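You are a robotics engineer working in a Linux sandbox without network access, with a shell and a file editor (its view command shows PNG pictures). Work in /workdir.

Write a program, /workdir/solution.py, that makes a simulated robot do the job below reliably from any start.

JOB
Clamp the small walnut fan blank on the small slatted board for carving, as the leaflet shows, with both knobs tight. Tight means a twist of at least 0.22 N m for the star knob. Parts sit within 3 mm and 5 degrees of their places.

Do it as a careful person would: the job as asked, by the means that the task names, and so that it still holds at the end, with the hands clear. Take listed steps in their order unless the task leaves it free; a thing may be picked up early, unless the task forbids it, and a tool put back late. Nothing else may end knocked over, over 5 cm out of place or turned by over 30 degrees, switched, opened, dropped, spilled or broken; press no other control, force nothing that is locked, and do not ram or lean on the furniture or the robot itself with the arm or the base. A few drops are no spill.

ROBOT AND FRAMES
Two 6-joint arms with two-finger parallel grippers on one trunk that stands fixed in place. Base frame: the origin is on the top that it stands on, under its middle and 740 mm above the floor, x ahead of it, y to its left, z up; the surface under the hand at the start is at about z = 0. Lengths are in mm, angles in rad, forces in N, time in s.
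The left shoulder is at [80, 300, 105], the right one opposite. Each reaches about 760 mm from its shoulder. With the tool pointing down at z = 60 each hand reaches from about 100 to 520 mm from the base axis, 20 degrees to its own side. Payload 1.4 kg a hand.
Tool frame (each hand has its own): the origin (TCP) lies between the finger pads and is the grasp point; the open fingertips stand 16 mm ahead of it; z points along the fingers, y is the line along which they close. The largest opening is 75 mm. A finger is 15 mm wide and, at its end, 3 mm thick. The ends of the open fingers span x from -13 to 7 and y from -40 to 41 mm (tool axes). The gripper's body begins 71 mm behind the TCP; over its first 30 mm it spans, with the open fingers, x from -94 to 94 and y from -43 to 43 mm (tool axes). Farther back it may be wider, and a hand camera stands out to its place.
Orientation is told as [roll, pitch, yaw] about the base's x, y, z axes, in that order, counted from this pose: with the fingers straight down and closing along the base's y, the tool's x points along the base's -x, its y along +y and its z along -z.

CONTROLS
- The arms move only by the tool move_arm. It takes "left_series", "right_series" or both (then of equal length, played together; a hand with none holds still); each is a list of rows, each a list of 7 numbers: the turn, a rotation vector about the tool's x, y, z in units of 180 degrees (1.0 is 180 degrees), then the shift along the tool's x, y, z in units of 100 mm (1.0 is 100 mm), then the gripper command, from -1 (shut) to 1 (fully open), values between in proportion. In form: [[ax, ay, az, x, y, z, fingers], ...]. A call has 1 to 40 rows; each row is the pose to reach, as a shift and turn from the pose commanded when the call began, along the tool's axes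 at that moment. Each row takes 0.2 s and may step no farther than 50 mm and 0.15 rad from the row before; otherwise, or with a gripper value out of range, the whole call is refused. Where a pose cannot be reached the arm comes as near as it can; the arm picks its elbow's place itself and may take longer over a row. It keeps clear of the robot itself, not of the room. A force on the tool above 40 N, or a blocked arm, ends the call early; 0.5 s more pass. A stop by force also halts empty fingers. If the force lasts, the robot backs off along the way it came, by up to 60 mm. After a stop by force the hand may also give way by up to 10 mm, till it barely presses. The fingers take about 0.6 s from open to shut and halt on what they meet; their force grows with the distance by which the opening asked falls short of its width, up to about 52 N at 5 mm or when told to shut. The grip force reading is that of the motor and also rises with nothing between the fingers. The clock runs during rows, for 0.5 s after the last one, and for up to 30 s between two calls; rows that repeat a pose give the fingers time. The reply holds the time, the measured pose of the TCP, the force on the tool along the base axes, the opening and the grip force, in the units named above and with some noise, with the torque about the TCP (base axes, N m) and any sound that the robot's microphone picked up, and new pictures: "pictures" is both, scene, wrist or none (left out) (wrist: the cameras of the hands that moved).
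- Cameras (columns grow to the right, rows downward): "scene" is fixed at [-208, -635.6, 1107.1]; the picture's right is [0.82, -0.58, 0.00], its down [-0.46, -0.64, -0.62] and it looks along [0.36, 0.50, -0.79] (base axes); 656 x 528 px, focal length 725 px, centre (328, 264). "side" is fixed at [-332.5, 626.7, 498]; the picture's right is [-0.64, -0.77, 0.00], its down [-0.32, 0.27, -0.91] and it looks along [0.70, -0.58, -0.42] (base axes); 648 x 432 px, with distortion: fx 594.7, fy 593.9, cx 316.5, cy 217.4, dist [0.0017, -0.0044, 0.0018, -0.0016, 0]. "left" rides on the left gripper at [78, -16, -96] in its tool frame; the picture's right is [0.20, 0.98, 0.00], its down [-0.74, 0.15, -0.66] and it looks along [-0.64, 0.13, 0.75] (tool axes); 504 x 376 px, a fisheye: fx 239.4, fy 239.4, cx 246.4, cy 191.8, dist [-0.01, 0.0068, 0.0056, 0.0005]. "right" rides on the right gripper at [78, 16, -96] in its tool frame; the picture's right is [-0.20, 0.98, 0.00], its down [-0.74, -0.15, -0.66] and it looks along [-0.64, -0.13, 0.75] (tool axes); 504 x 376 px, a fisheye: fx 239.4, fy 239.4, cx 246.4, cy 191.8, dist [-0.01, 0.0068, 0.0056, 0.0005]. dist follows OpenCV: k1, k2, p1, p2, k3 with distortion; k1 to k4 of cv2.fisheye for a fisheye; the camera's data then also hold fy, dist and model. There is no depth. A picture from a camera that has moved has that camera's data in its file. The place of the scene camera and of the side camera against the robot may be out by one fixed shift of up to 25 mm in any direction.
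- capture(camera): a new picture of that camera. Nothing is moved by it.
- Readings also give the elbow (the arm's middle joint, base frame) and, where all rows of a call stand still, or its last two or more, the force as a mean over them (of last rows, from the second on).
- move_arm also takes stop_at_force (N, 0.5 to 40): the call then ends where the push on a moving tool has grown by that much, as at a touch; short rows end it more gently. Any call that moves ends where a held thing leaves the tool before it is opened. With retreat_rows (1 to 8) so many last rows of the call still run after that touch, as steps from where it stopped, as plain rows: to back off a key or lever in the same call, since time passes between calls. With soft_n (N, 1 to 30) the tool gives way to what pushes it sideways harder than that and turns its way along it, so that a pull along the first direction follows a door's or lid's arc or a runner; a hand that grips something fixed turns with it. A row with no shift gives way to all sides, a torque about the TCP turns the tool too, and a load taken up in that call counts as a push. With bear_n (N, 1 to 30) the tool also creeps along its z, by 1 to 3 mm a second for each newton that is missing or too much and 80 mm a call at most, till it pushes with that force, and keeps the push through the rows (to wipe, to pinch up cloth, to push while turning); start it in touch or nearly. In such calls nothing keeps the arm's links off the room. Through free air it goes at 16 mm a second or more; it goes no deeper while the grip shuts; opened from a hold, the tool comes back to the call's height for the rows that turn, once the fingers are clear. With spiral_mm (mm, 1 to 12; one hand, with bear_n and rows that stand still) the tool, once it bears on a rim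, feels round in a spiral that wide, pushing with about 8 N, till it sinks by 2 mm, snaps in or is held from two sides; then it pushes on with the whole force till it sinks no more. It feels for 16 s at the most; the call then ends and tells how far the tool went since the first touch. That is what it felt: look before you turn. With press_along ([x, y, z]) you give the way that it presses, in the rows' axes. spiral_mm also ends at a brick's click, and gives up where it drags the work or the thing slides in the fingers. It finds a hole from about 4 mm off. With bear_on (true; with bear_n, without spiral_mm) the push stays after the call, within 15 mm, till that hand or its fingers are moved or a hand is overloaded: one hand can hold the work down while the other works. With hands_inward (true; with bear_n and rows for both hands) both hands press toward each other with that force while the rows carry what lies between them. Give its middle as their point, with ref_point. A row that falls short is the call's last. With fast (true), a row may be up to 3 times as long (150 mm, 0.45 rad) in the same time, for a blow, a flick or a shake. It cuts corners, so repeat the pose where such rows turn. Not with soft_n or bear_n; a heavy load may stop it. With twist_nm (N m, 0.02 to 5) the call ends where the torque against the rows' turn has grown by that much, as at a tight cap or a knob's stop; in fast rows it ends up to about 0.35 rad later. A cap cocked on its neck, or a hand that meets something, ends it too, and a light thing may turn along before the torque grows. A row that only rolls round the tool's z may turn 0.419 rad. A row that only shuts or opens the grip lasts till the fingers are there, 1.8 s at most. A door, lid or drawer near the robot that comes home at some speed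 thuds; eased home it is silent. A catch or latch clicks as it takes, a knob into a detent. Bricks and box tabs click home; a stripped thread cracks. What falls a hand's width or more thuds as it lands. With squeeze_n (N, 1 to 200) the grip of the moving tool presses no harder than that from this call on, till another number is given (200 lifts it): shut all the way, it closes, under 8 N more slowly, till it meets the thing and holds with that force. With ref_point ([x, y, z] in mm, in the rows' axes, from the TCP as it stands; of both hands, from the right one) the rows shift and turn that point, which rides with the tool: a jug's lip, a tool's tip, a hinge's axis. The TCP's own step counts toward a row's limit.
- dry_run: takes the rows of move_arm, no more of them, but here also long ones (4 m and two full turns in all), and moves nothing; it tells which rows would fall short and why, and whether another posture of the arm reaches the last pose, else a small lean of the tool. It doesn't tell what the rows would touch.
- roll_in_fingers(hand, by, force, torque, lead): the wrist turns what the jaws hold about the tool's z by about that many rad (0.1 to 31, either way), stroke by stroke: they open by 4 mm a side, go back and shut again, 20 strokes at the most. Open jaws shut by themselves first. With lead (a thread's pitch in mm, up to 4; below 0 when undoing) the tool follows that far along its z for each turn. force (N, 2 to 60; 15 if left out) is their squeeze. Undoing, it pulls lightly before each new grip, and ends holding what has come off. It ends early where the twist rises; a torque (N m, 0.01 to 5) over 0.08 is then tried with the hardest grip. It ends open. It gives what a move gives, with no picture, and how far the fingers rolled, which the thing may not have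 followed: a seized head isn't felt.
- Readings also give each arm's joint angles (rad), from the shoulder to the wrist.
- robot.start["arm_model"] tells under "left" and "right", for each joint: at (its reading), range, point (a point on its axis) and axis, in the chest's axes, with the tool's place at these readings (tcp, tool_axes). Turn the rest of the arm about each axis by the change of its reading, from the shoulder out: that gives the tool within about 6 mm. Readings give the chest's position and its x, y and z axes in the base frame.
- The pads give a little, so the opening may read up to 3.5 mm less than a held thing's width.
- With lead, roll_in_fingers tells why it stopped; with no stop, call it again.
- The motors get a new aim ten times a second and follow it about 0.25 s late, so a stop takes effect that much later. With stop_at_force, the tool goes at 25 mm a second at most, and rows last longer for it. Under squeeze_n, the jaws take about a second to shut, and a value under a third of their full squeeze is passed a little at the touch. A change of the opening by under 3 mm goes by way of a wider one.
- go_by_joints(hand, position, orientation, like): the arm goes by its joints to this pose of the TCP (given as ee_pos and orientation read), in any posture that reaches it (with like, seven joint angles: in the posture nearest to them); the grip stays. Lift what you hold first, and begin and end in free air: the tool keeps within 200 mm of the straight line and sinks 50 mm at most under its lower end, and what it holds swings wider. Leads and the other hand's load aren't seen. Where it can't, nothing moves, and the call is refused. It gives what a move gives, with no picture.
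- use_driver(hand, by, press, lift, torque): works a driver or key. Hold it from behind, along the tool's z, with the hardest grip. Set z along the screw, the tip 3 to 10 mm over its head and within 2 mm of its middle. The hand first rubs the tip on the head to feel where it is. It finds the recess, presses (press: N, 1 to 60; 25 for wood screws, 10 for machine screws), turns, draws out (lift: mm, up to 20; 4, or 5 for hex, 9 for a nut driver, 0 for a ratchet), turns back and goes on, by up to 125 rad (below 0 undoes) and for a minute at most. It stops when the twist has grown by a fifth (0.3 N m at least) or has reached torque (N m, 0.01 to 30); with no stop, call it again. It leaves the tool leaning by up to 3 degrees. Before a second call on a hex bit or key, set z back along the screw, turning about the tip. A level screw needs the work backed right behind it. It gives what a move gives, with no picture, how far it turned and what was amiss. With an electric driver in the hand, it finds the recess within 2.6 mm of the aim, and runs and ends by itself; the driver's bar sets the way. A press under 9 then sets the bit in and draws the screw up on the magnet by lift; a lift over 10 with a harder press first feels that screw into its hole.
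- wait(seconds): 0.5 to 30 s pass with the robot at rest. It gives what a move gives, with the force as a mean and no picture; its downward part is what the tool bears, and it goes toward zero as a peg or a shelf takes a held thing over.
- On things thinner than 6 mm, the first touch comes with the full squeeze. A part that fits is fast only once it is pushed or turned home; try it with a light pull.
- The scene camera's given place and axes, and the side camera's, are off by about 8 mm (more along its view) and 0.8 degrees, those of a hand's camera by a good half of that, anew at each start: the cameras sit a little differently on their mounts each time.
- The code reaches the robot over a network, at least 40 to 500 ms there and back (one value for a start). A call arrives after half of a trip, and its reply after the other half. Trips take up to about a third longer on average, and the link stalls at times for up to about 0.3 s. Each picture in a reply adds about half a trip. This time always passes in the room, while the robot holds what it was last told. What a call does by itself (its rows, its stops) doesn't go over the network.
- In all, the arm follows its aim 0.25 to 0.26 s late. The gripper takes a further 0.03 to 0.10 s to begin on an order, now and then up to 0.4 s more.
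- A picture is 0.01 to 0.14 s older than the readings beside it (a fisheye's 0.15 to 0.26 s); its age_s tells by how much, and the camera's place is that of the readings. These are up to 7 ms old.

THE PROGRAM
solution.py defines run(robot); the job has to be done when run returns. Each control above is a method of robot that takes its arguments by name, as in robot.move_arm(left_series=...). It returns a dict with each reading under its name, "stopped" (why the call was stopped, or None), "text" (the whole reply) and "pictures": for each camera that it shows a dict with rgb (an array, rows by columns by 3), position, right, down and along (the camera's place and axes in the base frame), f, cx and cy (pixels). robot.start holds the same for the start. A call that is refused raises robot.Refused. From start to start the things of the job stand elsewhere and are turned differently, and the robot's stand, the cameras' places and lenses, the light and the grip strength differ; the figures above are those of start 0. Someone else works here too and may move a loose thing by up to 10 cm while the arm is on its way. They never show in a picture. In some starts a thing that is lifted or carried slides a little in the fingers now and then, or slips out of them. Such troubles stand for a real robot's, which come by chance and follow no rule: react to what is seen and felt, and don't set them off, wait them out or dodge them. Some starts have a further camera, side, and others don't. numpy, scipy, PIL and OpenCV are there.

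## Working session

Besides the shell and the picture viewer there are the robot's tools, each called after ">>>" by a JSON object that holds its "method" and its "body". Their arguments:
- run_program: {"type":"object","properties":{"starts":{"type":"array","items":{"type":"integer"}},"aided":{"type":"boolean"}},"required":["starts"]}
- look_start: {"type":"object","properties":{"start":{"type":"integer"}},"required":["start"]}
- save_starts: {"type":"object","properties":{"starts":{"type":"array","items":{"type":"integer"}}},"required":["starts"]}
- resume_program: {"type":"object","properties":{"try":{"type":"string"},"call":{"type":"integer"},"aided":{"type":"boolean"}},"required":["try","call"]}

Start 0 reads:
t: 0.0
left_ee_pos: [394.2, 296.7, 118.8]
left_orientation: [-0.001, 0.024, 0.0]
left_force: [0.1, -0.6, -0.1]
left_moment: [-0.02, 0.01, -0.03]
left_gripper_width: 75.0
left_gripper_force: 0.0
left_joint angles: [0.007, 0.438, 0.0, 1.318, 1.41, 1.569, 0.007]
left_elbow: [191.9, 298.9, 344.1]
right_ee_pos: [396.7, -296.9, 122.2]
right_orientation: [0.004, 0.026, 0.0]
right_force: [0.1, -0.5, 0.3]
right_moment: [-0.01, 0.05, 0.01]
right_gripper_width: 75.0
right_gripper_force: 0.0
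right_joint angles: [0.007, 0.452, 0.0, 1.285, 1.431, 1.567, 0.007]
right_elbow: [194.9, -299.2, 342.0]
chest position: [0.1, 0.1, 104.9]
chest axes: [[1.0, 0.0, 0.0], [0.0, 1.0, 0.0], [0.0, 0.0, 1.0]]
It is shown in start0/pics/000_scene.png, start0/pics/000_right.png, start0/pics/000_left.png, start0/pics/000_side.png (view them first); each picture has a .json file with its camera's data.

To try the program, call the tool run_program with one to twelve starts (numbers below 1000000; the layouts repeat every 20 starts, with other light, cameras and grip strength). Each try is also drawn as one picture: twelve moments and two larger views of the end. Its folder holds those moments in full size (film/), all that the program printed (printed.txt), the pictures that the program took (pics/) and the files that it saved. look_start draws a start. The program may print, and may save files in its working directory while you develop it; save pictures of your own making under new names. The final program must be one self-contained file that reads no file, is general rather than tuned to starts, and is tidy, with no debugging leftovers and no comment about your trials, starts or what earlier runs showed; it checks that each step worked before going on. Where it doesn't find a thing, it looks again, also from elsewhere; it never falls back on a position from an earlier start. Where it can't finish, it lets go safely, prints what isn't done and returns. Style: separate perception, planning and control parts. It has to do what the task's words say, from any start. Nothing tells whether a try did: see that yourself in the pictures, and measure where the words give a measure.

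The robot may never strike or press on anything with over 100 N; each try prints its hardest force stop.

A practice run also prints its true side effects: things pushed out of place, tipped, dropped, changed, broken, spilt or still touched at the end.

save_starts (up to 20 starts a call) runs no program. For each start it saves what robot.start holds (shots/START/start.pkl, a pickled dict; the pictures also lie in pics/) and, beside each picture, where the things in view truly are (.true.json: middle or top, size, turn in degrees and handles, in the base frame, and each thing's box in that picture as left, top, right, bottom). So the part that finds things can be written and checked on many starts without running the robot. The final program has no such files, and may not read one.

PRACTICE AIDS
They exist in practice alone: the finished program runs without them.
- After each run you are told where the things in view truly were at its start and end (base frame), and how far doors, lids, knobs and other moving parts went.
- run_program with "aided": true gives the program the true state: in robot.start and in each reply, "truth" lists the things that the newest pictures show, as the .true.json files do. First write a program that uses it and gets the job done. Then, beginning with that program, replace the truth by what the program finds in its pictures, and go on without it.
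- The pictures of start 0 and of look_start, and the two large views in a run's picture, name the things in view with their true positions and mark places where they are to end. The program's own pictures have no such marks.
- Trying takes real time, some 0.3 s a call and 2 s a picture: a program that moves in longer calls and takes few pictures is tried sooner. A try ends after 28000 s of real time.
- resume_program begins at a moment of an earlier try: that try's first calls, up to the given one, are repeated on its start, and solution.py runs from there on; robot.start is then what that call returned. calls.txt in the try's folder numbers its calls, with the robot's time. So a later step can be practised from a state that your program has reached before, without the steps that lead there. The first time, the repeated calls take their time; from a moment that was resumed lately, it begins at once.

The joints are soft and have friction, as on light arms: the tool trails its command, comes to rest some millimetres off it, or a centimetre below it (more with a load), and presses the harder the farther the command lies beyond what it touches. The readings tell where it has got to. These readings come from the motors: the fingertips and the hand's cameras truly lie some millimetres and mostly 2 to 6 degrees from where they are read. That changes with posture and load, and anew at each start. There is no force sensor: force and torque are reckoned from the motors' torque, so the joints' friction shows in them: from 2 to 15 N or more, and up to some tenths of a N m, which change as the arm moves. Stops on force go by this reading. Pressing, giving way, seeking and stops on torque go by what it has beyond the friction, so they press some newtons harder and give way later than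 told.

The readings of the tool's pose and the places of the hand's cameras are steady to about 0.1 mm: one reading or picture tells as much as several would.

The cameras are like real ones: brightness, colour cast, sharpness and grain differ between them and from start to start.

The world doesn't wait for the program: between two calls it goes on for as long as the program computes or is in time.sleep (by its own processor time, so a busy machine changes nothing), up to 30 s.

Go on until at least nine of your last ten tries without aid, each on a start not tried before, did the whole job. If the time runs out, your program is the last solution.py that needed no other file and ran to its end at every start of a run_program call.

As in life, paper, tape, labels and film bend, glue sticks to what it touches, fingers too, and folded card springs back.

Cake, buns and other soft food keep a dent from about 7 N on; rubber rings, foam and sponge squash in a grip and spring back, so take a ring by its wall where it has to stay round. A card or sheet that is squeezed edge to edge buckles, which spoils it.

```bash
cd /workdir; ls -laR . | head -50; cat start0/pics/*.json; nproc; python3 -c "import cv2, scipy, numpy; print(cv2.__version__, scipy.__version__, numpy.__version__)"
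```

```text
.:
total 16
drwxr-xr-x  4 agent agent 4096 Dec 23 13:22 .
drwxr-xr-x 22 root  root  4096 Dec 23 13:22 ..
drwxr-xr-x  2 agent agent 4096 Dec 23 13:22 pics
drwxr-xr-x  3 agent agent 4096 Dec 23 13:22 start0

./pics:
total 8
drwxr-xr-x 2 agent agent 4096 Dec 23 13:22 .
drwxr-xr-x 4 agent agent 4096 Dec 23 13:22 ..

./start0:
total 12
drwxr-xr-x 3 agent agent 4096 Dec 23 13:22 .
drwxr-xr-x 4 agent agent 4096 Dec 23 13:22 ..
drwxr-xr-x 2 agent agent 4096 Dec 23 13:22 pics

./start0/pics:
total 1532
drwxr-xr-x 2 agent agent   4096 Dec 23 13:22 .
drwxr-xr-x 3 agent agent   4096 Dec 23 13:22 ..
-rw-r--r-- 1 agent agent    269 Jan  1  1970 000_left.json
-rw-r--r-- 1 agent agent 296402 Jan  1  1970 000_left.png
-rw-r--r-- 1 agent agent    271 Jan  1  1970 000_right.json
-rw-r--r-- 1 agent agent 217859 Jan  1  1970 000_right.png
-rw-r--r-- 1 agent agent    198 Jan  1  1970 000_scene.json
-rw-r--r-- 1 agent agent 546410 Jan  1  1970 000_scene.png
-rw-r--r-- 1 agent agent    275 Jan  1  1970 000_side.json
-rw-r--r-- 1 agent agent 472279 Jan  1  1970 000_side.png
{"position": [318.0, 281.0, 216.6], "right": [-0.2016, 0.9794, 0.0014], "down": [0.7543, 0.1544, 0.6382], "along": [0.6249, 0.1297, -0.7699], "f": 239.4, "cx": 246.4, "cy": 191.8, "fy": 239.4, "dist": [-0.01, 0.0068, 0.0056, 0.0005], "model": "fisheye", "age_s": 0.208}{"position": [320.6, -280.8, 220.8], "right": [0.2043, 0.9789, -0.003], "down": [0.7555, -0.1557, 0.6364], "along": [0.6225, -0.1323, -0.7714], "f": 239.4, "cx": 246.4, "cy": 191.8, "fy": 239.4, "dist": [-0.01, 0.0068, 0.0056, 0.0005], "model": "fisheye", "age_s": 0.244}{"position": [-208.0, -635.6, 1107.1], "right": [0.8151, -0.5793, 0.0], "down": [-0.4566, -0.6424, -0.6155], "along": [0.3565, 0.5017, -0.7882], "f": 725.3, "cx": 328.0, "cy": 264.0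, "age_s": 0.043}{"position": [-332.5, 626.7, 498.0], "right": [-0.6375, -0.7705, 0.0], "down": [-0.3211, 0.2656, -0.909], "along": [0.7004, -0.5795, -0.4167], "f": 594.7, "cx": 316.5, "cy": 217.4, "fy": 593.9, "dist": [0.0017, -0.0044, 0.0018, -0.0016, 0], "model": "radial", "age_s": 0.029}2
4.12.0 1.16.1 2.3.5
```

View /workdir/start0/pics/000_scene.png

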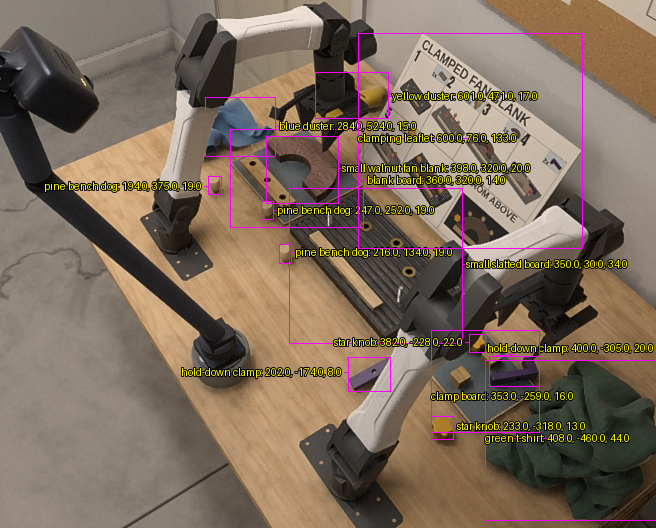

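View /workdir/start0/pics/000_right.png

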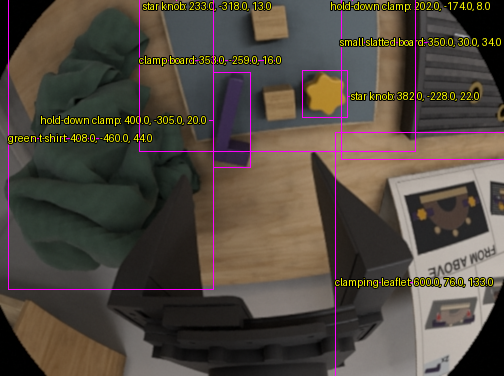

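View /workdir/start0/pics/000_left.png

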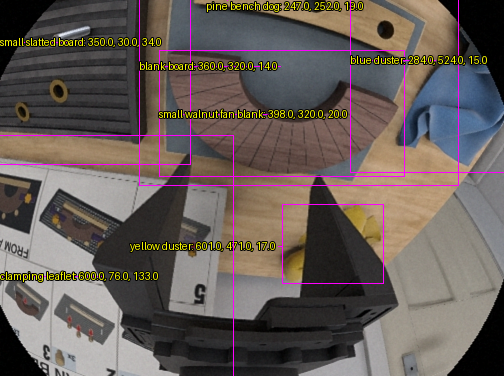

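View /workdir/start0/pics/000_side.png

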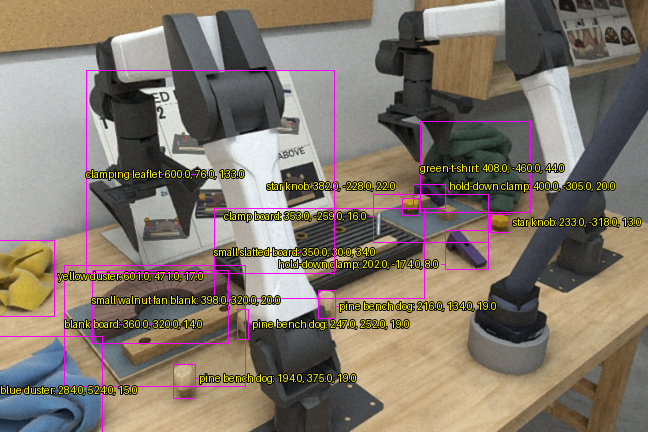

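>>> {"method": "save_starts", "body": {"starts": [0,1,2,3,4,5,6,7,8,9,10,11,12,13,14,15,16,17,18,19]}}

```text
shots/0: start.pkl, pics/000_scene.true.json, pics/000_right.true.json, pics/000_left.true.json, pics/000_side.true.json
shots/1: start.pkl, pics/000_scene.true.json, pics/000_right.true.json, pics/000_left.true.json, pics/000_side.true.json
shots/2: start.pkl, pics/000_scene.true.json, pics/000_right.true.json, pics/000_left.true.json, pics/000_side.true.json
shots/3: start.pkl, pics/000_scene.true.json, pics/000_right.true.json, pics/000_left.true.json, pics/000_side.true.json
shots/4: start.pkl, pics/000_scene.true.json, pics/000_right.true.json, pics/000_left.true.json, pics/000_side.true.json
shots/5: start.pkl, pics/000_scene.true.json, pics/000_right.true.json, pics/000_left.true.json, pics/000_side.true.json
shots/6: start.pkl, pics/000_scene.true.json, pics/000_right.true.json, pics/000_left.true.json, pics/000_side.true.json
shots/7: start.pkl, pics/000_scene.true.json, pics/000_right.true.json, pics/000_left.true.json, pics/000_side.true.json
shots/8: start.pkl, pics/000_scene.true.json, pics/000_right.true.json, pics/000_left.true.json, pics/000_side.true.json
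shots/9: start.pkl, pics/000_scene.true.json, pics/000_right.true.json, pics/000_left.true.json, pics/000_side.true.json
shots/10: start.pkl, pics/000_scene.true.json, pics/000_right.true.json, pics/000_left.true.json, pics/000_side.true.json
shots/11: start.pkl, pics/000_scene.true.json, pics/000_right.true.json, pics/000_left.true.json, pics/000_side.true.json
shots/12: start.pkl, pics/000_scene.true.json, pics/000_right.true.json, pics/000_left.true.json, pics/000_side.true.json
shots/13: start.pkl, pics/000_scene.true.json, pics/000_right.true.json, pics/000_left.true.json, pics/000_side.true.json
shots/14: start.pkl, pics/000_scene.true.json, pics/000_right.true.json, pics/000_left.true.json, pics/000_side.true.json
shots/15: start.pkl, pics/000_scene.true.json, pics/000_right.true.json, pics/000_left.true.json, pics/000_side.true.json
shots/16: start.pkl, pics/000_scene.true.json, pics/000_right.true.json, pics/000_left.true.json, pics/000_side.true.json
shots/17: start.pkl, pics/000_scene.true.json, pics/000_right.true.json, pics/000_left.true.json, pics/000_side.true.json
shots/18: start.pkl, pics/000_scene.true.json, pics/000_right.true.json, pics/000_left.true.json, pics/000_side.true.json
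shots/19: start.pkl, pics/000_scene.true.json, pics/000_right.true.json, pics/000_left.true.json, pics/000_side.true.json
```

```bash
cd /workdir; ls -R shots/0; cat shots/0/pics/000_scene.true.json; echo; python3 -c "
import pickle
d=pickle.load(open('shots/0/start.pkl','rb'))
for k,v in d.items():
    if k!='pictures': print(k,v)
for k,v in d['pictures'].items(): print(k,{a:(b if a!='rgb' else b.shape) for a,b in v.items()})
"
```

```text
shots/0:
pics
start.pkl

shots/0/pics:
000_left.json
000_left.png
000_left.true.json
000_right.json
000_right.png
000_right.true.json
000_scene.json
000_scene.png
000_scene.true.json
000_side.json
000_side.png
000_side.true.json
{"time_s": 0.0, "things": [{"name": "small slatted board", "centre": [350.0, 30.0, 34.0], "size": [320.0, 180.0, 68.0], "yaw": -90.0, "tilt": 0, "foot_top_z": [0.0, 69.0], "box": [289, 188, 462, 343]}, {"name": "small walnut fan blank", "centre": [398.0, 320.0, 20.0], "size": [200.0, 100.0, 22.0], "yaw": -90.0, "tilt": 0, "foot_top_z": [9.0, 31.0], "box": [266, 136, 338, 203]}, {"name": "pine bench dog", "centre": [247.0, 252.0, 19.0], "size": [24.0, 24.0, 38.0], "yaw": 138.0, "tilt": 0, "foot_top_z": [0.0, 38.0], "box": [261, 201, 273, 219]}, {"name": "pine bench dog", "centre": [194.0, 375.0, 19.0], "size": [24.0, 24.0, 38.0], "yaw": -38.0, "tilt": 0, "foot_top_z": [0.0, 38.0], "box": [208, 176, 221, 194]}, {"name": "pine bench dog", "centre": [216.0, 134.0, 19.0], "size": [24.0, 24.0, 38.0], "yaw": -46.0, "tilt": 0, "foot_top_z": [0.0, 38.0], "box": [279, 244, 291, 263]}, {"name": "hold-down clamp", "centre": [400.0, -305.0, 20.0], "size": [82.0, 22.0, 34.0], "yaw": 156.0, "tilt": 90, "foot_top_z": [9.0, 31.0], "box": [489, 356, 539, 386]}, {"name": "hold-down clamp", "centre": [202.0, -174.0, 8.0], "size":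 [82.0, 22.0, 34.0], "yaw": 168.0, "tilt": 18, "foot_top_z": [-21.0, 37.0], "box": [348, 357, 390, 391]}, {"name": "star knob", "centre": [233.0, -318.0, 13.0], "size": [37.0, 32.0, 26.0], "yaw": 64.0, "tilt": 0, "foot_top_z": [0.0, 26.0], "box": [431, 416, 453, 439]}, {"name": "star knob", "centre": [382.0, -228.0, 22.0], "size": [37.0, 32.0, 26.0], "yaw": -114.0, "tilt": 0, "foot_top_z": [9.0, 35.0], "box": [469, 334, 485, 352]}, {"name": "blank board", "centre": [360.0, 320.0, 14.0], "size": [220.0, 200.0, 28.0], "yaw": -90.0, "tilt": 0, "foot_top_z": [0.0, 28.0], "box": [230, 129, 363, 227]}, {"name": "clamp board", "centre": [353.0, -259.0, 16.0], "size": [190.0, 140.0, 31.0], "yaw": -92.0, "tilt": 0, "foot_top_z": [0.0, 31.0], "box": [431, 330, 539, 432]}, {"name": "green t-shirt", "centre": [408.0, -460.0, 44.0], "corners": [[260.0, -395.0, 7.0], [307.0, -545.0, 2.0], [483.0, -523.0, 61.0], [479.0, -370.0, 3.0]], "top_z": 144.0, "own_corners": [[400.0, -366.0, 3.0], [427.0, -470.0, 2.0], [279.0, -379.0, 12.0], [467.0, -391.0, 1.0]], "lies_open": 0.12, "neck": [376.0, -570.0, 4.0], "box": [485, 360, 656, 520]}, {"name": "blue duster", "centre": [284.0, 524.0, 15.0], "corners": [[210.0, 566.0, 2.0], [204.0, 474.0, 21.0], [396.0, 462.0, 8.0], [390.0, 620.0, 1.0]], "top_z": 54.0, "own_corners": [[260.0, 517.0, 6.0], [215.0, 492.0, 1.0], [394.0, 495.0, 1.0], [390.0, 620.0, 1.0]], "lies_open": 0.35, "box": [205, 97, 275, 156]}, {"name": "yellow duster", "centre": [601.0, 471.0, 17.0], "corners": [[499.0, 463.0, 1.0], [648.0, 396.0, 24.0], [673.0, 521.0, 14.0], [551.0, 537.0, 1.0]], "top_z": 58.0, "own_corners": [[516.0, 501.0, 1.0], [499.0, 463.0, 1.0], [676.0, 467.0, 1.0], [649.0, 538.0, 3.0]], "lies_open": 0.29, "box": [315, 72, 388, 118]}, {"name": "clamping leaflet",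 "centre": [600.0, 76.0, 133.0], "size": [420.0, 193.0, 265.0], "yaw": -89.0, "tilt": 0, "foot_top_z": [0.0, 265.0], "box": [358, 33, 582, 248]}]}
stopped None
text t: 0.0
left_ee_pos: [394.2, 296.7, 118.8]
left_orientation: [-0.001, 0.024, 0.0]
left_force: [0.1, -0.6, -0.1]
left_moment: [-0.02, 0.01, -0.03]
left_gripper_width: 75.0
left_gripper_force: 0.0
left_joint angles: [0.007, 0.438, 0.0, 1.318, 1.41, 1.569, 0.007]
left_elbow: [191.9, 298.9, 344.1]
right_ee_pos: [396.7, -296.9, 122.2]
right_orientation: [0.004, 0.026, 0.0]
right_force: [0.1, -0.5, 0.3]
right_moment: [-0.01, 0.05, 0.01]
right_gripper_width: 75.0
right_gripper_force: 0.0
right_joint angles: [0.007, 0.452, 0.0, 1.285, 1.431, 1.567, 0.007]
right_elbow: [194.9, -299.2, 342.0]
chest position: [0.1, 0.1, 104.9]
chest axes: [[1.0, 0.0, 0.0], [0.0, 1.0, 0.0], [0.0, 0.0, 1.0]]
t 0.0
left_ee_pos [394.2, 296.7, 118.8]
left_orientation [-0.001, 0.024, 0.0]
left_force [0.1, -0.6, -0.1]
left_moment [-0.02, 0.01, -0.03]
left_gripper_width 75.0
left_gripper_force 0.0
left_joint angles [0.007, 0.438, 0.0, 1.318, 1.41, 1.569, 0.007]
left_elbow [191.9, 298.9, 344.1]
right_ee_pos [396.7, -296.9, 122.2]
right_orientation [0.004, 0.026, 0.0]
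right_force [0.1, -0.5, 0.3]
right_moment [-0.01, 0.05, 0.01]
right_gripper_width 75.0
right_gripper_force 0.0
right_joint angles [0.007, 0.452, 0.0, 1.285, 1.431, 1.567, 0.007]
right_elbow [194.9, -299.2, 342.0]
chest position [0.1, 0.1, 104.9]
chest axes [[1.0, 0.0, 0.0], [0.0, 1.0, 0.0], [0.0, 0.0, 1.0]]
arm_model {'left': {'at': [0.0075, 0.43773, 0.0, 1.31772, 1.40988, 1.56818, 0.00681], 'range': [[-2.58309, 3.01942], [-1.53589, 2.05949], [0.0, 0.0], [0.03491, 3.05433], [-1.53589, 1.53589], [0.03491, 3.10669], [-2.05949, 2.05949]], 'point': [[60.0, 300.0, -40.9], [80.0, 299.8, 0.0], [80.0, 299.8, 0.0], [191.9, 299.0, 239.1], [443.8, 297.1, 253.1], [481.5, 296.8, 178.2], [441.2, 297.1, 143.9]], 'axis': [[0.0, 0.0, -1.0], [0.0075, 1.0, 0.0], [0.0, 0.0, 0.0], [0.0075, 1.0, 0.0], [0.0075, 1.0, 0.0], [0.9997, -0.0075, -0.0237], [0.0237, 0.0024, 0.9997]], 'slides': [False, False, False, False, False, False, False], 'tcp': [394.1, 296.8, 14.0], 'tool_axes': [[-0.9997, 0.0006, 0.0237], [0.0005, 1.0, -0.0024], [-0.0237, -0.0024, -0.9997]]}, 'right': {'at': [0.00698, 0.45256, 0.0, 1.28421, 1.431, 1.56713, 0.0075], 'range': [[-2.58309, 3.01942], [-1.53589, 2.05949], [0.0, 0.0], [0.03491, 3.05433], [-1.53589, 1.53589], [0.03491, 3.10669], [-2.05949, 2.05949]], 'point': [[60.0, -300.0, -40.9], [80.0, -299.8, 0.0], [80.0, -299.8, 0.0], [195.4, -299.0, 237.5], [447.0, -297.3, 256.1], [484.5, -297.1, 181.1], [444.1, -297.2, 146.9]], 'axis': [[0.0, 0.0, 1.0], [-0.0069, 1.0, 0.0], [0.0, 0.0, 0.0], [-0.0069, 1.0, 0.0], [-0.0069, 1.0, 0.0], [-0.9996, -0.0069, 0.0262], [-0.0262, 0.0034, -0.9997]], 'slides': [False, False, False, False, False, False, False], 'tcp': [396.7, -296.7, 17.1], 'tool_axes': [[-0.9997, 0.0005, 0.0262], [0.0006, 1.0, 0.0034], [-0.0262, 0.0034, -0.9997]]}}
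scene {'position': array([-208. , -635.6, 1107.1]), 'right': array([ 0.8151, -0.5793,  0.    ]), 'down': array([-0.4566, -0.6424, -0.6155]), 'along': array([ 0.3565,  0.5017, -0.7882]), 'f': 725.3, 'cx': 328.0, 'cy': 264.0, 'age_s': 0.043, 'rgb': (528, 656, 3)}
right {'position': array([ 320.6, -280.8,  220.8]), 'right': array([ 0.2043,  0.9789, -0.003 ]), 'down': array([ 0.7555, -0.1557,  0.6364]), 'along': array([ 0.6225, -0.1323, -0.7714]), 'f': 239.4, 'cx': 246.4, 'cy': 191.8, 'fy': 239.4, 'dist': array([-0.01  ,  0.0068,  0.0056,  0.0005]), 'model': 'fisheye', 'age_s': 0.244, 'rgb': (376, 504, 3)}
left {'position': array([318. , 281. , 216.6]), 'right': array([-0.2016,  0.9794,  0.0014]), 'down': array([0.7543, 0.1544, 0.6382]), 'along': array([ 0.6249,  0.1297, -0.7699]), 'f': 239.4, 'cx': 246.4, 'cy': 191.8, 'fy': 239.4, 'dist': array([-0.01  ,  0.0068,  0.0056,  0.0005]), 'model': 'fisheye', 'age_s': 0.208, 'rgb': (376, 504, 3)}
side {'position': array([-332.5,  626.7,  498. ]), 'right': array([-0.6375, -0.7705,  0.    ]), 'down': array([-0.3211,  0.2656, -0.909 ]), 'along': array([ 0.7004, -0.5795, -0.4167]), 'f': 594.7, 'cx': 316.5, 'cy': 217.4, 'fy': 593.9, 'dist': array([ 0.0017, -0.0044,  0.0018, -0.0016,  0.    ]), 'model': 'radial', 'age_s': 0.029, 'rgb': (432, 648, 3)}
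```

```bash
cd /workdir; mkdir -p v; cat > lst.py <<'E'
import json,glob
for s in range(20):
    T={}
    print('---',s)
    seen=[]
    for c in ['scene','side','left','right']:
        try: d=json.load(open(f'shots/{s}/pics/000_{c}.true.json'))
        except: continue
        for t in d['things']:
            key=(t['name'],tuple(t['centre']))
            if key in seen: continue
            seen.append(key)
            print('  ',t['name'],t['centre'],t.get('size'),t.get('yaw'),t.get('tilt'), '' if c=='scene' else c)
E
python3 lst.py | head -130
python3 -c "
from PIL import Image
im=Image.open('shots/0/pics/000_scene.png'); im.crop((200,20,656,460)).resize((1368,1320),Image.LANCZOS).save('v/a.png')
"
```

```text
--- 0
   small slatted board [350.0, 30.0, 34.0] [320.0, 180.0, 68.0] -90.0 0 
   small walnut fan blank [398.0, 320.0, 20.0] [200.0, 100.0, 22.0] -90.0 0 
   pine bench dog [247.0, 252.0, 19.0] [24.0, 24.0, 38.0] 138.0 0 
   pine bench dog [194.0, 375.0, 19.0] [24.0, 24.0, 38.0] -38.0 0 
   pine bench dog [216.0, 134.0, 19.0] [24.0, 24.0, 38.0] -46.0 0 
   hold-down clamp [400.0, -305.0, 20.0] [82.0, 22.0, 34.0] 156.0 90 
   hold-down clamp [202.0, -174.0, 8.0] [82.0, 22.0, 34.0] 168.0 18 
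   star knob [233.0, -318.0, 13.0] [37.0, 32.0, 26.0] 64.0 0 
   star knob [382.0, -228.0, 22.0] [37.0, 32.0, 26.0] -114.0 0 
   blank board [360.0, 320.0, 14.0] [220.0, 200.0, 28.0] -90.0 0 
   clamp board [353.0, -259.0, 16.0] [190.0, 140.0, 31.0] -92.0 0 
   green t-shirt [408.0, -460.0, 44.0] None None None 
   blue duster [284.0, 524.0, 15.0] None None None 
   yellow duster [601.0, 471.0, 17.0] None None None 
   clamping leaflet [600.0, 76.0, 133.0] [420.0, 193.0, 265.0] -89.0 0 
--- 1
   small slatted board [350.0, 180.0, 34.0] [320.0, 180.0, 68.0] -90.0 0 
   small walnut fan blank [495.0, 493.0, 18.0] [200.0, 100.0, 22.0] -166.0 4 
   pine bench dog [251.0, 577.0, 19.0] [24.0, 24.0, 38.0] 89.0 0 
   pine bench dog [196.0, 499.0, 19.0] [24.0, 24.0, 38.0] -65.0 0 
   pine bench dog [469.0, 195.0, 19.0] [24.0, 24.0, 38.0] -39.0 0 
   hold-down clamp [215.0, 83.0, 8.0] [82.0, 22.0, 34.0] 49.0 18 
   hold-down clamp [210.0, -115.0, 8.0] [82.0, 22.0, 34.0] -59.0 18 
   star knob [466.0, -66.0, 13.0] [37.0, 32.0, 26.0] -97.0 0 
   star knob [428.0, -135.0, 14.0] [37.0, 32.0, 26.0] -130.0 60 
   green t-shirt [408.0, -309.0, 43.0] None None None 
   blank board [361.0, 477.0, 14.0] [220.0, 200.0, 28.0] -89.0 0 
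   clamp board [336.0, -105.0, 16.0] [190.0, 140.0, 31.0] -84.0 0 
   clamping leaflet [605.0, 180.0, 133.0] [420.0, 193.0, 265.0] -90.0 0 
   yellow duster [606.0, 621.0, 18.0] None None None 
   blue duster [284.0, 674.0, 15.0] None None None 
--- 2
   small slatted board [360.0, 128.0, 34.0] [320.0, 180.0, 68.0] -86.0 0 
   small walnut fan blank [428.0, 477.0, 20.0] [200.0, 100.0, 22.0] 168.0 0 
   pine bench dog [207.0, 373.0, 19.0] [24.0, 24.0, 38.0] 63.0 0 
   pine bench dog [273.0, 538.0, 28.0] [24.0, 24.0, 38.0] 34.0 0 
   pine bench dog [202.0, 482.0, 19.0] [24.0, 24.0, 38.0] -118.0 0 
   hold-down clamp [214.0, -217.0, 8.0] [82.0, 22.0, 34.0] -96.0 18 
   hold-down clamp [284.0, -186.0, 26.0] [82.0, 22.0, 34.0] 90.0 0 
   star knob [350.0, -191.0, 22.0] [37.0, 32.0, 26.0] 0.0 0 
   star knob [215.0, -54.0, 13.0] [37.0, 32.0, 26.0] 33.0 0 
   blue duster [284.0, 624.0, 15.0] None None None 
   clamp board [340.0, -155.0, 16.0] [190.0, 140.0, 31.0] -90.0 0 
   green t-shirt [408.0, -360.0, 44.0] None None None 
   blank board [363.0, 427.0, 14.0] [220.0, 200.0, 28.0] -94.0 0 
   clamping leaflet [592.0, 75.0, 133.0] [420.0, 193.0, 265.0] -95.0 0 
   yellow duster [601.0, 571.0, 17.0] None None None 
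--- 3
   small slatted board [350.0, -70.0, 34.0] [320.0, 180.0, 68.0] -90.0 0 
   small walnut fan blank [419.0, 225.0, 20.0] [200.0, 100.0, 22.0] 171.0 0 
   pine bench dog [246.0, 208.0, 19.0] [24.0, 24.0, 38.0] -160.0 0 
   pine bench dog [207.0, 17.0, 19.0] [24.0, 24.0, 38.0] -65.0 0 
   pine bench dog [252.0, 282.0, 19.0] [24.0, 24.0, 38.0] -122.0 0 
   hold-down clamp [457.0, -358.0, 11.0] [82.0, 22.0, 34.0] -72.0 90 
   hold-down clamp [209.0, -450.0, 8.0] [82.0, 22.0, 34.0] -158.0 18 
   star knob [193.0, -340.0, 13.0] [37.0, 32.0, 26.0] 42.0 0 
   star knob [320.0, -320.0, 22.0] [37.0, 32.0, 26.0] -72.0 0 
   clamp board [340.0, -355.0, 16.0] [190.0, 140.0, 31.0] -90.0 0 
   blank board [360.0, 220.0, 14.0] [220.0, 200.0, 28.0] -90.0 0 
   blue duster [284.0, 424.0, 15.0] None None None 
   yellow duster [601.0, 371.0, 17.0] None None None 
   clamping leaflet [578.0, -89.0, 133.0] [420.0, 193.0, 265.0] -90.0 0 
   green t-shirt [408.0, -560.0, 44.0] None None None 
   folding board [440.0, 260.0, -295.0] [340.0, 340.0, 9.0] -90.0 0 
--- 4
   small slatted board [350.0, -70.0, 34.0] [320.0, 180.0, 68.0] -90.0 0 
   small walnut fan blank [397.0, 235.0, 20.0] [200.0, 100.0, 22.0] -90.0 0 
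   pine bench dog [290.0, 174.0, 29.0] [24.0, 24.0, 38.0] 106.0 0 
   pine bench dog [223.0, 3.0, 19.0] [24.0, 24.0, 38.0] 140.0 0 
   pine bench dog [243.0, 240.0, 19.0] [24.0, 24.0, 38.0] 131.0 0 
   hold-down clamp [425.0, -418.0, 13.0] [82.0, 22.0, 34.0] -2.0 26 
   hold-down clamp [199.0, -382.0, 8.0] [82.0, 22.0, 34.0] 177.0 18 
   star knob [475.0, -323.0, 13.0] [37.0, 32.0, 26.0] 49.0 0 
   star knob [214.0, -459.0, 13.0] [37.0, 32.0, 26.0] 153.0 0 
   blank board [359.0, 235.0, 14.0] [220.0, 200.0, 28.0] -90.0 0 
   clamp board [340.0, -355.0, 16.0] [190.0, 140.0, 31.0] -90.0 0 
   blue duster [284.0, 424.0, 15.0] None None None 
   yellow duster [601.0, 371.0, 17.0] None None None 
   green t-shirt [408.0, -560.0, 44.0] None None None 
   clamping leaflet [582.0, -70.0, 133.0] [420.0, 193.0, 265.0] -90.0 0 
   folded green t-shirt [474.0, -484.0, -271.0] [286.0, 372.0, 20.0] -89.0 0 
--- 5
   small slatted board [350.0, 30.0, 34.0] [320.0, 180.0, 68.0] -90.0 0 
   small walnut fan blank [398.0, 320.0, 20.0] [200.0, 100.0, 22.0] -90.0 0 
   pine bench dog [171.0, 218.0, 12.0] [24.0, 24.0, 38.0] 138.0 90 
   pine bench dog [217.0, 131.0, 19.0] [24.0, 24.0, 38.0] -124.0 0 
   pine bench dog [214.0, 48.0, 19.0] [24.0, 24.0, 38.0] -34.0 0 
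   hold-down clamp [198.0, -194.0, 8.0] [82.0, 22.0, 34.0] -151.0 18 
   hold-down clamp [472.0, -114.0, 8.0] [82.0, 22.0, 34.0] 97.0 18 
   star knob [218.0, -307.0, 13.0] [37.0, 32.0, 26.0] 161.0 180 
   star knob [401.0, -202.0, 22.0] [37.0, 32.0, 26.0] -6.0 0 
   blank board [360.0, 320.0, 14.0] [220.0, 200.0, 28.0] -90.0 0 
   clamp board [356.0, -254.0, 16.0] [190.0, 140.0, 31.0] -86.0 0 
   green t-shirt [408.0, -460.0, 44.0] None None None 
   clamping leaflet [605.0, 156.0, 133.0] [420.0, 193.0, 265.0] -91.0 0 
   blue duster [284.0, 524.0, 15.0] None None None 
   yellow duster [601.0, 471.0, 17.0] None None None 
   folded green t-shirt [474.0, -384.0, -271.0] [286.0, 372.0, 20.0] -89.0 0 
--- 6
   small slatted board [300.0, -8.0, 34.0] [320.0, 180.0, 68.0] 3.0 0 
   small walnut fan blank [400.0, 313.0, 20.0] [200.0, 100.0, 22.0] -92.0 0 
   pine bench dog [217.0, 399.0, 19.0] [24.0, 24.0, 38.0] -160.0 0 
   pine bench dog [223.0, 340.0, 19.0] [24.0, 24.0, 38.0] 112.0 0 
   pine bench dog [198.0, 195.0, 19.0] [24.0, 24.0, 38.0] -145.0 0 
   hold-down clamp [475.0, -216.0, 8.0] [82.0, 22.0, 34.0] 24.0 18 
   hold-down clamp [383.0, -197.0, 17.0] [82.0, 22.0, 34.0] 166.0 18 
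   star knob [227.0, -164.0, 13.0] [37.0, 32.0, 26.0] 172.0 0 
   star knob [231.0, -248.0, 13.0] [37.0, 32.0, 26.0] -25.0 0 
   blank board [362.0, 314.0, 14.0] [220.0, 200.0, 28.0] -92.0 0 
   clamp board [360.0, -242.0, 16.0] [190.0, 140.0, 31.0] -81.0 0 
   green t-shirt [408.0, -460.0, 44.0] None None None 
   blue duster [284.0, 524.0, 15.0] None None None 
   yellow duster [601.0, 471.0, 17.0] None None None 
   clamping leaflet [589.0, 73.0, 133.0] [420.0, 193.0, 265.0] -87.0 0 
--- 7
   small slatted board [312.0, -162.0, 34.0] [320.0, 180.0, 68.0] 178.0 0 
   small walnut fan blank [393.0, 107.0, 20.0] [200.0, 100.0, 22.0] -92.0 0 
   pine bench dog [205.0, 130.0, 19.0] [24.0, 24.0, 38.0] -95.0 0 
   pine bench dog [212.0, 55.0, 19.0] [24.0, 24.0, 38.0] -57.0 0 
   pine bench dog [480.0, 156.0, 19.0] [24.0, 24.0, 38.0] -22.0 0 
   hold-down clamp [219.0, -350.0, 8.0] [82.0, 22.0, 34.0] -97.0 18 
   hold-down clamp [213.0, -433.0, 8.0] [82.0, 22.0, 34.0] 24.0 18 
   star knob [417.0, -346.0, 13.0] [37.0, 32.0, 26.0] 36.0 0 
   star knob [451.0, -478.0, 13.0] [37.0, 32.0, 26.0] -83.0 0 
   blue duster [284.0, 324.0, 15.0] None None None 
   clamp board [340.0, -455.0, 16.0] [190.0, 140.0, 31.0] -90.0 0 
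   blank board [355.0, 108.0, 14.0] [220.0, 200.0, 28.0] -92.0 0 
   clamping leaflet [596.0, -176.0, 133.0] [420.0, 193.0, 265.0] -89.0 0 
   yellow duster [601.0, 271.0, 17.0] None None None Traceback (most recent call last):
  File "/workdir/lst.py", line 13, in <module>
    print('  ',t['name'],t['centre'],t.get('size'),t.get('yaw'),t.get('tilt'), '' if c=='scene' else c)
    ~~~~~^^^^^^^^^^^^^^^^^^^^^^^^^^^^^^^^^^^^^^^^^^^^^^^^^^^^^^^^^^^^^^^^^^^^^^^^^^^^^^^^^^^^^^^^^^^^^^
BrokenPipeError: [Errno 32] Broken pipe
```

View /workdir/v/a.png

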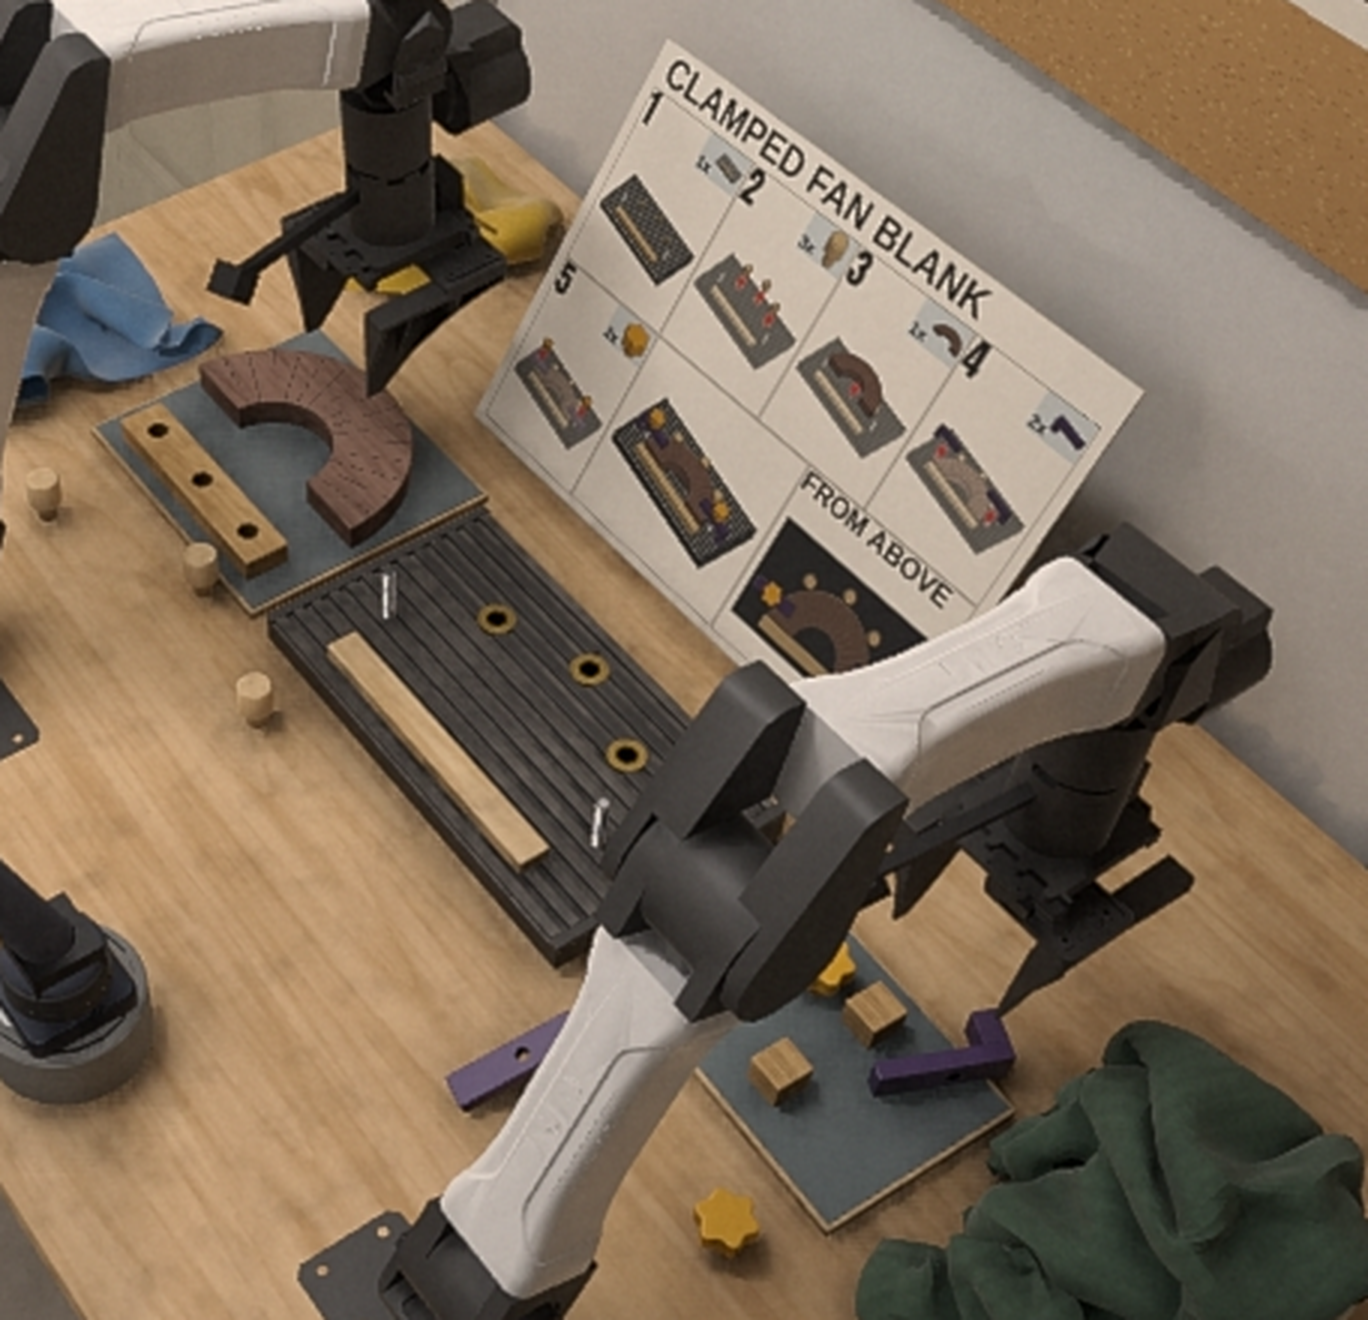

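```bash
cd /workdir; cat > lst.py <<'E'
import json,glob,sys,os
ab={'small slatted board':'BOARD','small walnut fan blank':'fan','pine bench dog':'dog','hold-down clamp':'cl','star knob':'kn','clamping leaflet':'leaf','blank board':'bb','clamp board':'cb'}
for s in range(20):
    seen=[];o=[]
    for c in ['scene','side','left','right']:
        try: d=json.load(open(f'shots/{s}/pics/000_{c}.true.json'))
        except: continue
        for t in d['things']:
            key=(t['name'],tuple(t['centre']))
            if key in seen or t['name'] not in ab: continue
            seen.append(key)
            x=t['centre']
            if ab[t['name']] in ('bb','cb'): continue
            o.append(f"{ab[t['name']]}({x[0]:.0f},{x[1]:.0f},{x[2]:.0f}"+(f" y{t['yaw']:.0f}" if ab[t['name']] not in('dog','kn') or t['tilt'] else '')+(f" T{t['tilt']}" if t['tilt'] else '')+')'+('' if c=='scene' else '*'))
    print(s,' '.join(o))
E
python3 lst.py
python3 -c "
import pickle
for s in range(20):
    d=pickle.load(open(f'shots/{s}/start.pkl','rb'))
    print(s,d['left_ee_pos'],d['right_ee_pos'],[(k,v['position'].round().tolist(),round(v['f']),v['rgb'].shape[:2]) for k,v in d['pictures'].items() if k!='right'])
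"
```

```text
0 BOARD(350,30,34 y-90) fan(398,320,20 y-90) dog(247,252,19) dog(194,375,19) dog(216,134,19) cl(400,-305,20 y156 T90) cl(202,-174,8 y168 T18) kn(233,-318,13) kn(382,-228,22) leaf(600,76,133 y-89)
1 BOARD(350,180,34 y-90) fan(495,493,18 y-166 T4) dog(251,577,19) dog(196,499,19) dog(469,195,19) cl(215,83,8 y49 T18) cl(210,-115,8 y-59 T18) kn(466,-66,13) kn(428,-135,14 y-130 T60) leaf(605,180,133 y-90)
2 BOARD(360,128,34 y-86) fan(428,477,20 y168) dog(207,373,19) dog(273,538,28) dog(202,482,19) cl(214,-217,8 y-96 T18) cl(284,-186,26 y90) kn(350,-191,22) kn(215,-54,13) leaf(592,75,133 y-95)
3 BOARD(350,-70,34 y-90) fan(419,225,20 y171) dog(246,208,19) dog(207,17,19) dog(252,282,19) cl(457,-358,11 y-72 T90) cl(209,-450,8 y-158 T18) kn(193,-340,13) kn(320,-320,22) leaf(578,-89,133 y-90)
4 BOARD(350,-70,34 y-90) fan(397,235,20 y-90) dog(290,174,29) dog(223,3,19) dog(243,240,19) cl(425,-418,13 y-2 T26) cl(199,-382,8 y177 T18) kn(475,-323,13) kn(214,-459,13) leaf(582,-70,133 y-90)
5 BOARD(350,30,34 y-90) fan(398,320,20 y-90) dog(171,218,12 y138 T90) dog(217,131,19) dog(214,48,19) cl(198,-194,8 y-151 T18) cl(472,-114,8 y97 T18) kn(218,-307,13 y161 T180) kn(401,-202,22) leaf(605,156,133 y-91)
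6 BOARD(300,-8,34 y3) fan(400,313,20 y-92) dog(217,399,19) dog(223,340,19) dog(198,195,19) cl(475,-216,8 y24 T18) cl(383,-197,17 y166 T18) kn(227,-164,13) kn(231,-248,13) leaf(589,73,133 y-87)
7 BOARD(312,-162,34 y178) fan(393,107,20 y-92) dog(205,130,19) dog(212,55,19) dog(480,156,19) cl(219,-350,8 y-97 T18) cl(213,-433,8 y24 T18) kn(417,-346,13) kn(451,-478,13) leaf(596,-176,133 y-89)
8 BOARD(348,27,34 y-88) fan(456,337,19 y168 T4) dog(353,346,28 y-3 T180) dog(196,254,19) dog(218,119,19) cl(222,-263,8 y71 T18) cl(170,-156,8 y104 T18) kn(454,-306,13) kn(340,-182,22) leaf(579,13,133 y-88)
9 BOARD(350,-70,34 y-90) fan(398,220,20 y-90) dog(233,251,19) dog(226,157,19) dog(224,-107,19) cl(465,-392,8 y162 T18) cl(125,-432,8 y73 T18) kn(257,-259,13) kn(480,-310,13) leaf(582,-51,133 y-88)
10 BOARD(350,-70,34 y-90) fan(398,220,20 y-90) dog(196,77,19) dog(221,132,19) dog(232,275,19) cl(412,-416,12 y-174 T11) cl(188,-105,8 y-33 T18) kn(214,-373,13) kn(166,-187,13) leaf(581,-119,133 y-90)
11 BOARD(350,130,34 y-90) fan(398,420,20 y-90) dog(234,323,12 y-159 T90) dog(199,356,19) dog(237,414,19) cl(185,-67,8 y-13 T18) cl(315,-186,26 y93) kn(375,-99,22) kn(205,-146,13) leaf(584,155,133 y-88)
12 BOARD(314,162,34 y176) fan(388,481,20 y-90) dog(316,527,21 y-125 T90) dog(315,307,19) dog(222,324,19) cl(336,-64,17 y83 T18) cl(179,-66,8 y131 T18) kn(221,-184,13) kn(461,-168,13) leaf(610,131,133 y-90)
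13 BOARD(345,30,34 y-89) fan(398,320,20 y-90) dog(218,213,19) dog(252,355,19) dog(209,126,19) cl(352,-272,26 y42) cl(288,-293,26 y91) kn(196,-21,13) kn(226,-272,13) leaf(580,-5,133 y-89)
14 BOARD(350,30,34 y-90) fan(398,320,20 y-90) dog(252,330,19) dog(221,198,19) dog(475,47,19) cl(389,-303,26 y104) cl(409,-170,12 y-177 T11) kn(224,-218,13) kn(233,-336,13) leaf(605,30,133 y-90)
15 BOARD(350,30,34 y-90) fan(398,320,20 y-90) dog(196,243,19) dog(315,382,28 y180 T4) dog(298,438,19) cl(203,-295,8 y-110 T18) cl(480,-27,8 y92 T18) kn(213,-159,13) kn(176,-17,13) leaf(605,30,133 y-90)
16 BOARD(343,74,34 y-91) fan(376,359,20 y-95) dog(165,452,19) dog(191,280,19) dog(145,229,19) cl(109,45,8 y-137 T18) cl(321,-274,17 y-168 T18) kn(430,-269,13) kn(158,-227,13) leaf(556,47,133 y-91)
17 BOARD(350,30,34 y-90) fan(398,320,20 y-90) dog(206,211,19) dog(220,105,19) dog(208,425,19) cl(206,-323,8 y36 T18) cl(291,-289,26 y85) kn(352,-165,22) kn(299,-171,22) leaf(588,9,133 y-91)
18 BOARD(326,-10,34 y178) fan(398,320,20 y-90) dog(247,356,19) dog(488,269,19) dog(390,137,19) cl(258,-298,13 y-117 T26) cl(330,-254,17 y-89 T18) kn(377,-215,22) kn(210,-387,13) leaf(605,30,133 y-90)
19 BOARD(350,-70,34 y-90) fan(398,220,20 y-90) dog(198,177,19) dog(291,334,15 y-17 T102) dog(191,-93,19) cl(468,-329,8 y28 T18) cl(354,-312,17 y-14 T18) kn(317,-419,22) kn(190,-351,13) leaf(608,-135,133 y-90)
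0 [394.2, 296.7, 118.8] [396.7, -296.9, 122.2] [('scene', [-208.0, -636.0, 1107.0], 725, (528, 656)), ('left', [318.0, 281.0, 217.0], 239, (376, 504)), ('side', [-332.0, 627.0, 498.0], 595, (432, 648))]
1 [395.7, 296.6, 122.6] [393.3, -296.9, 127.1] [('scene', [60.0, -843.0, 971.0], 725, (528, 656)), ('left', [319.0, 281.0, 219.0], 239, (376, 504)), ('side', [-304.0, 1253.0, 476.0], 595, (432, 648))]
2 [192.5, 626.5, 113.1] [388.1, -220.7, 121.7] [('scene', [-114.0, -246.0, 874.0], 687, (528, 656)), ('left', [114.0, 609.0, 208.0], 239, (376, 504)), ('side', [-504.0, 1149.0, 362.0], 595, (432, 648))]
3 [397.4, 296.5, 124.0] [395.9, -296.6, 127.4] [('scene', [603.0, -533.0, 851.0], 496, (528, 656)), ('left', [321.0, 281.0, 221.0], 239, (376, 504)), ('side', [-654.0, 1111.0, 790.0], 595, (432, 648))]
4 [398.0, 296.6, 116.6] [395.9, -297.0, 122.5] [('scene', [-733.0, -1016.0, 1071.0], 725, (528, 656)), ('left', [321.0, 281.0, 213.0], 239, (376, 504)), ('side', [-378.0, -660.0, 348.0], 558, (432, 648))]
5 [397.7, 296.7, 119.0] [397.3, -296.6, 121.8] [('scene', [-385.0, -1023.0, 1179.0], 725, (528, 656)), ('left', [320.0, 281.0, 215.0], 239, (376, 504)), ('side', [-160.0, -609.0, 522.0], 528, (432, 648))]
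6 [398.6, 296.9, 109.8] [396.8, -296.7, 121.9] [('scene', [427.0, 800.0, 1123.0], 725, (528, 656)), ('left', [321.0, 281.0, 206.0], 239, (376, 504)), ('side', [-26.0, -1070.0, 529.0], 595, (432, 648))]
7 [392.9, 297.1, 118.1] [397.1, -296.5, 122.0] [('scene', [-570.0, -1114.0, 1243.0], 725, (528, 656)), ('left', [317.0, 281.0, 216.0], 239, (376, 504)), ('side', [-130.0, -899.0, 459.0], 595, (432, 648))]
8 [396.8, 296.8, 116.3] [396.7, -296.4, 121.8] [('scene', [-371.0, 629.0, 1072.0], 725, (528, 656)), ('left', [320.0, 281.0, 213.0], 239, (376, 504)), ('side', [146.0, -823.0, 334.0], 575, (432, 648))]
9 [397.6, 296.4, 116.8] [396.9, -296.6, 122.1] [('scene', [-477.0, 874.0, 1389.0], 725, (528, 656)), ('left', [320.0, 281.0, 214.0], 239, (376, 504)), ('side', [-386.0, -1158.0, 540.0], 595, (432, 648))]
10 [396.4, 296.8, 117.3] [397.5, -296.4, 122.1] [('scene', [-60.0, 547.0, 796.0], 710, (528, 656)), ('left', [320.0, 281.0, 214.0], 239, (376, 504)), ('side', [117.0, -938.0, 312.0], 595, (432, 648))]
11 [397.8, 296.5, 104.1] [386.2, -221.2, 122.2] [('scene', [-281.0, -372.0, 585.0], 662, (528, 656)), ('left', [321.0, 281.0, 201.0], 239, (376, 504)), ('side', [179.0, -663.0, 383.0], 595, (432, 648))]
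12 [397.5, 296.7, 123.8] [397.9, -296.6, 124.2] [('scene', [-206.0, 787.0, 629.0], 725, (528, 656)), ('left', [320.0, 280.0, 220.0], 239, (376, 504)), ('side', [-712.0, 1325.0, 835.0], 595, (432, 648))]
13 [393.0, 296.9, 117.5] [396.3, -296.7, 122.4] [('scene', [-143.0, -572.0, 637.0], 658, (528, 656)), ('left', [317.0, 281.0, 216.0], 239, (376, 504)), ('side', [27.0, -32.0, 1007.0], 565, (432, 648))]
14 [397.6, 296.9, 116.7] [396.7, -296.3, 122.4] [('scene', [72.0, -739.0, 1089.0], 725, (528, 656)), ('left', [320.0, 281.0, 214.0], 239, (376, 504)), ('side', [-319.0, -1374.0, 692.0], 595, (432, 648))]
15 [398.4, 296.3, 117.4] [396.9, -297.0, 122.3] [('scene', [2.0, -409.0, 855.0], 573, (528, 656)), ('left', [320.0, 281.0, 214.0], 239, (376, 504)), ('side', [476.0, 1577.0, 589.0], 595, (432, 648))]
16 [397.8, 296.5, 118.4] [397.2, -296.7, 121.9] [('scene', [412.0, -1019.0, 1398.0], 725, (528, 656)), ('left', [321.0, 281.0, 215.0], 239, (376, 504)), ('side', [-224.0, 1245.0, 444.0], 595, (432, 648))]
17 [396.9, 297.1, 117.1] [396.8, -296.9, 121.8] [('scene', [306.0, -607.0, 791.0], 526, (528, 656)), ('left', [320.0, 281.0, 214.0], 239, (376, 504)), ('side', [-446.0, -927.0, 576.0], 595, (432, 648))]
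18 [397.3, 296.8, 110.0] [396.6, -296.3, 121.9] [('scene', [-109.0, -607.0, 685.0], 587, (528, 656)), ('left', [320.0, 281.0, 207.0], 239, (376, 504)), ('side', [-677.0, 1177.0, 812.0], 595, (432, 648))]
19 [397.8, 296.2, 116.5] [396.6, -296.6, 121.8] [('scene', [-312.0, 720.0, 1506.0], 725, (528, 656)), ('left', [321.0, 281.0, 213.0], 239, (376, 504)), ('side', [406.0, -875.0, 350.0], 595, (432, 648))]
```

```bash
cd /workdir; cat > mont.py <<'E'
import sys
from PIL import Image, ImageDraw
def mont(files,out,cols=3,scale=1.0,labels=None):
    ims=[Image.open(f).convert('RGB') if isinstance(f,str) else Image.fromarray(f) for f in files]
    w=int(max(i.width for i in ims)*scale);h=int(max(i.height for i in ims)*scale)
    rows=(len(ims)+cols-1)//cols
    M=Image.new('RGB',(w*cols,h*rows))
    for k,i in enumerate(ims):
        if scale!=1: i=i.resize((int(i.width*scale),int(i.height*scale)),Image.LANCZOS)
        l=labels[k] if labels else (files[k][-22:] if isinstance(files[k],str) else str(k))
        ImageDraw.Draw(i).text((3,3),str(l),fill=(0,255,0))
        M.paste(i,((k%cols)*w,(k//cols)*h))
    M.save(out)
if __name__=='__main__':
    mont(sys.argv[4:],sys.argv[1],int(sys.argv[2]),float(sys.argv[3]))
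E
python3 -c "
from mont import mont
S=[1,2,6,11,12,13]
mont([f'shots/{s}/pics/000_scene.png' for s in S],'v/a.png',3,1.0,S)"
```

```text
(no output)
```

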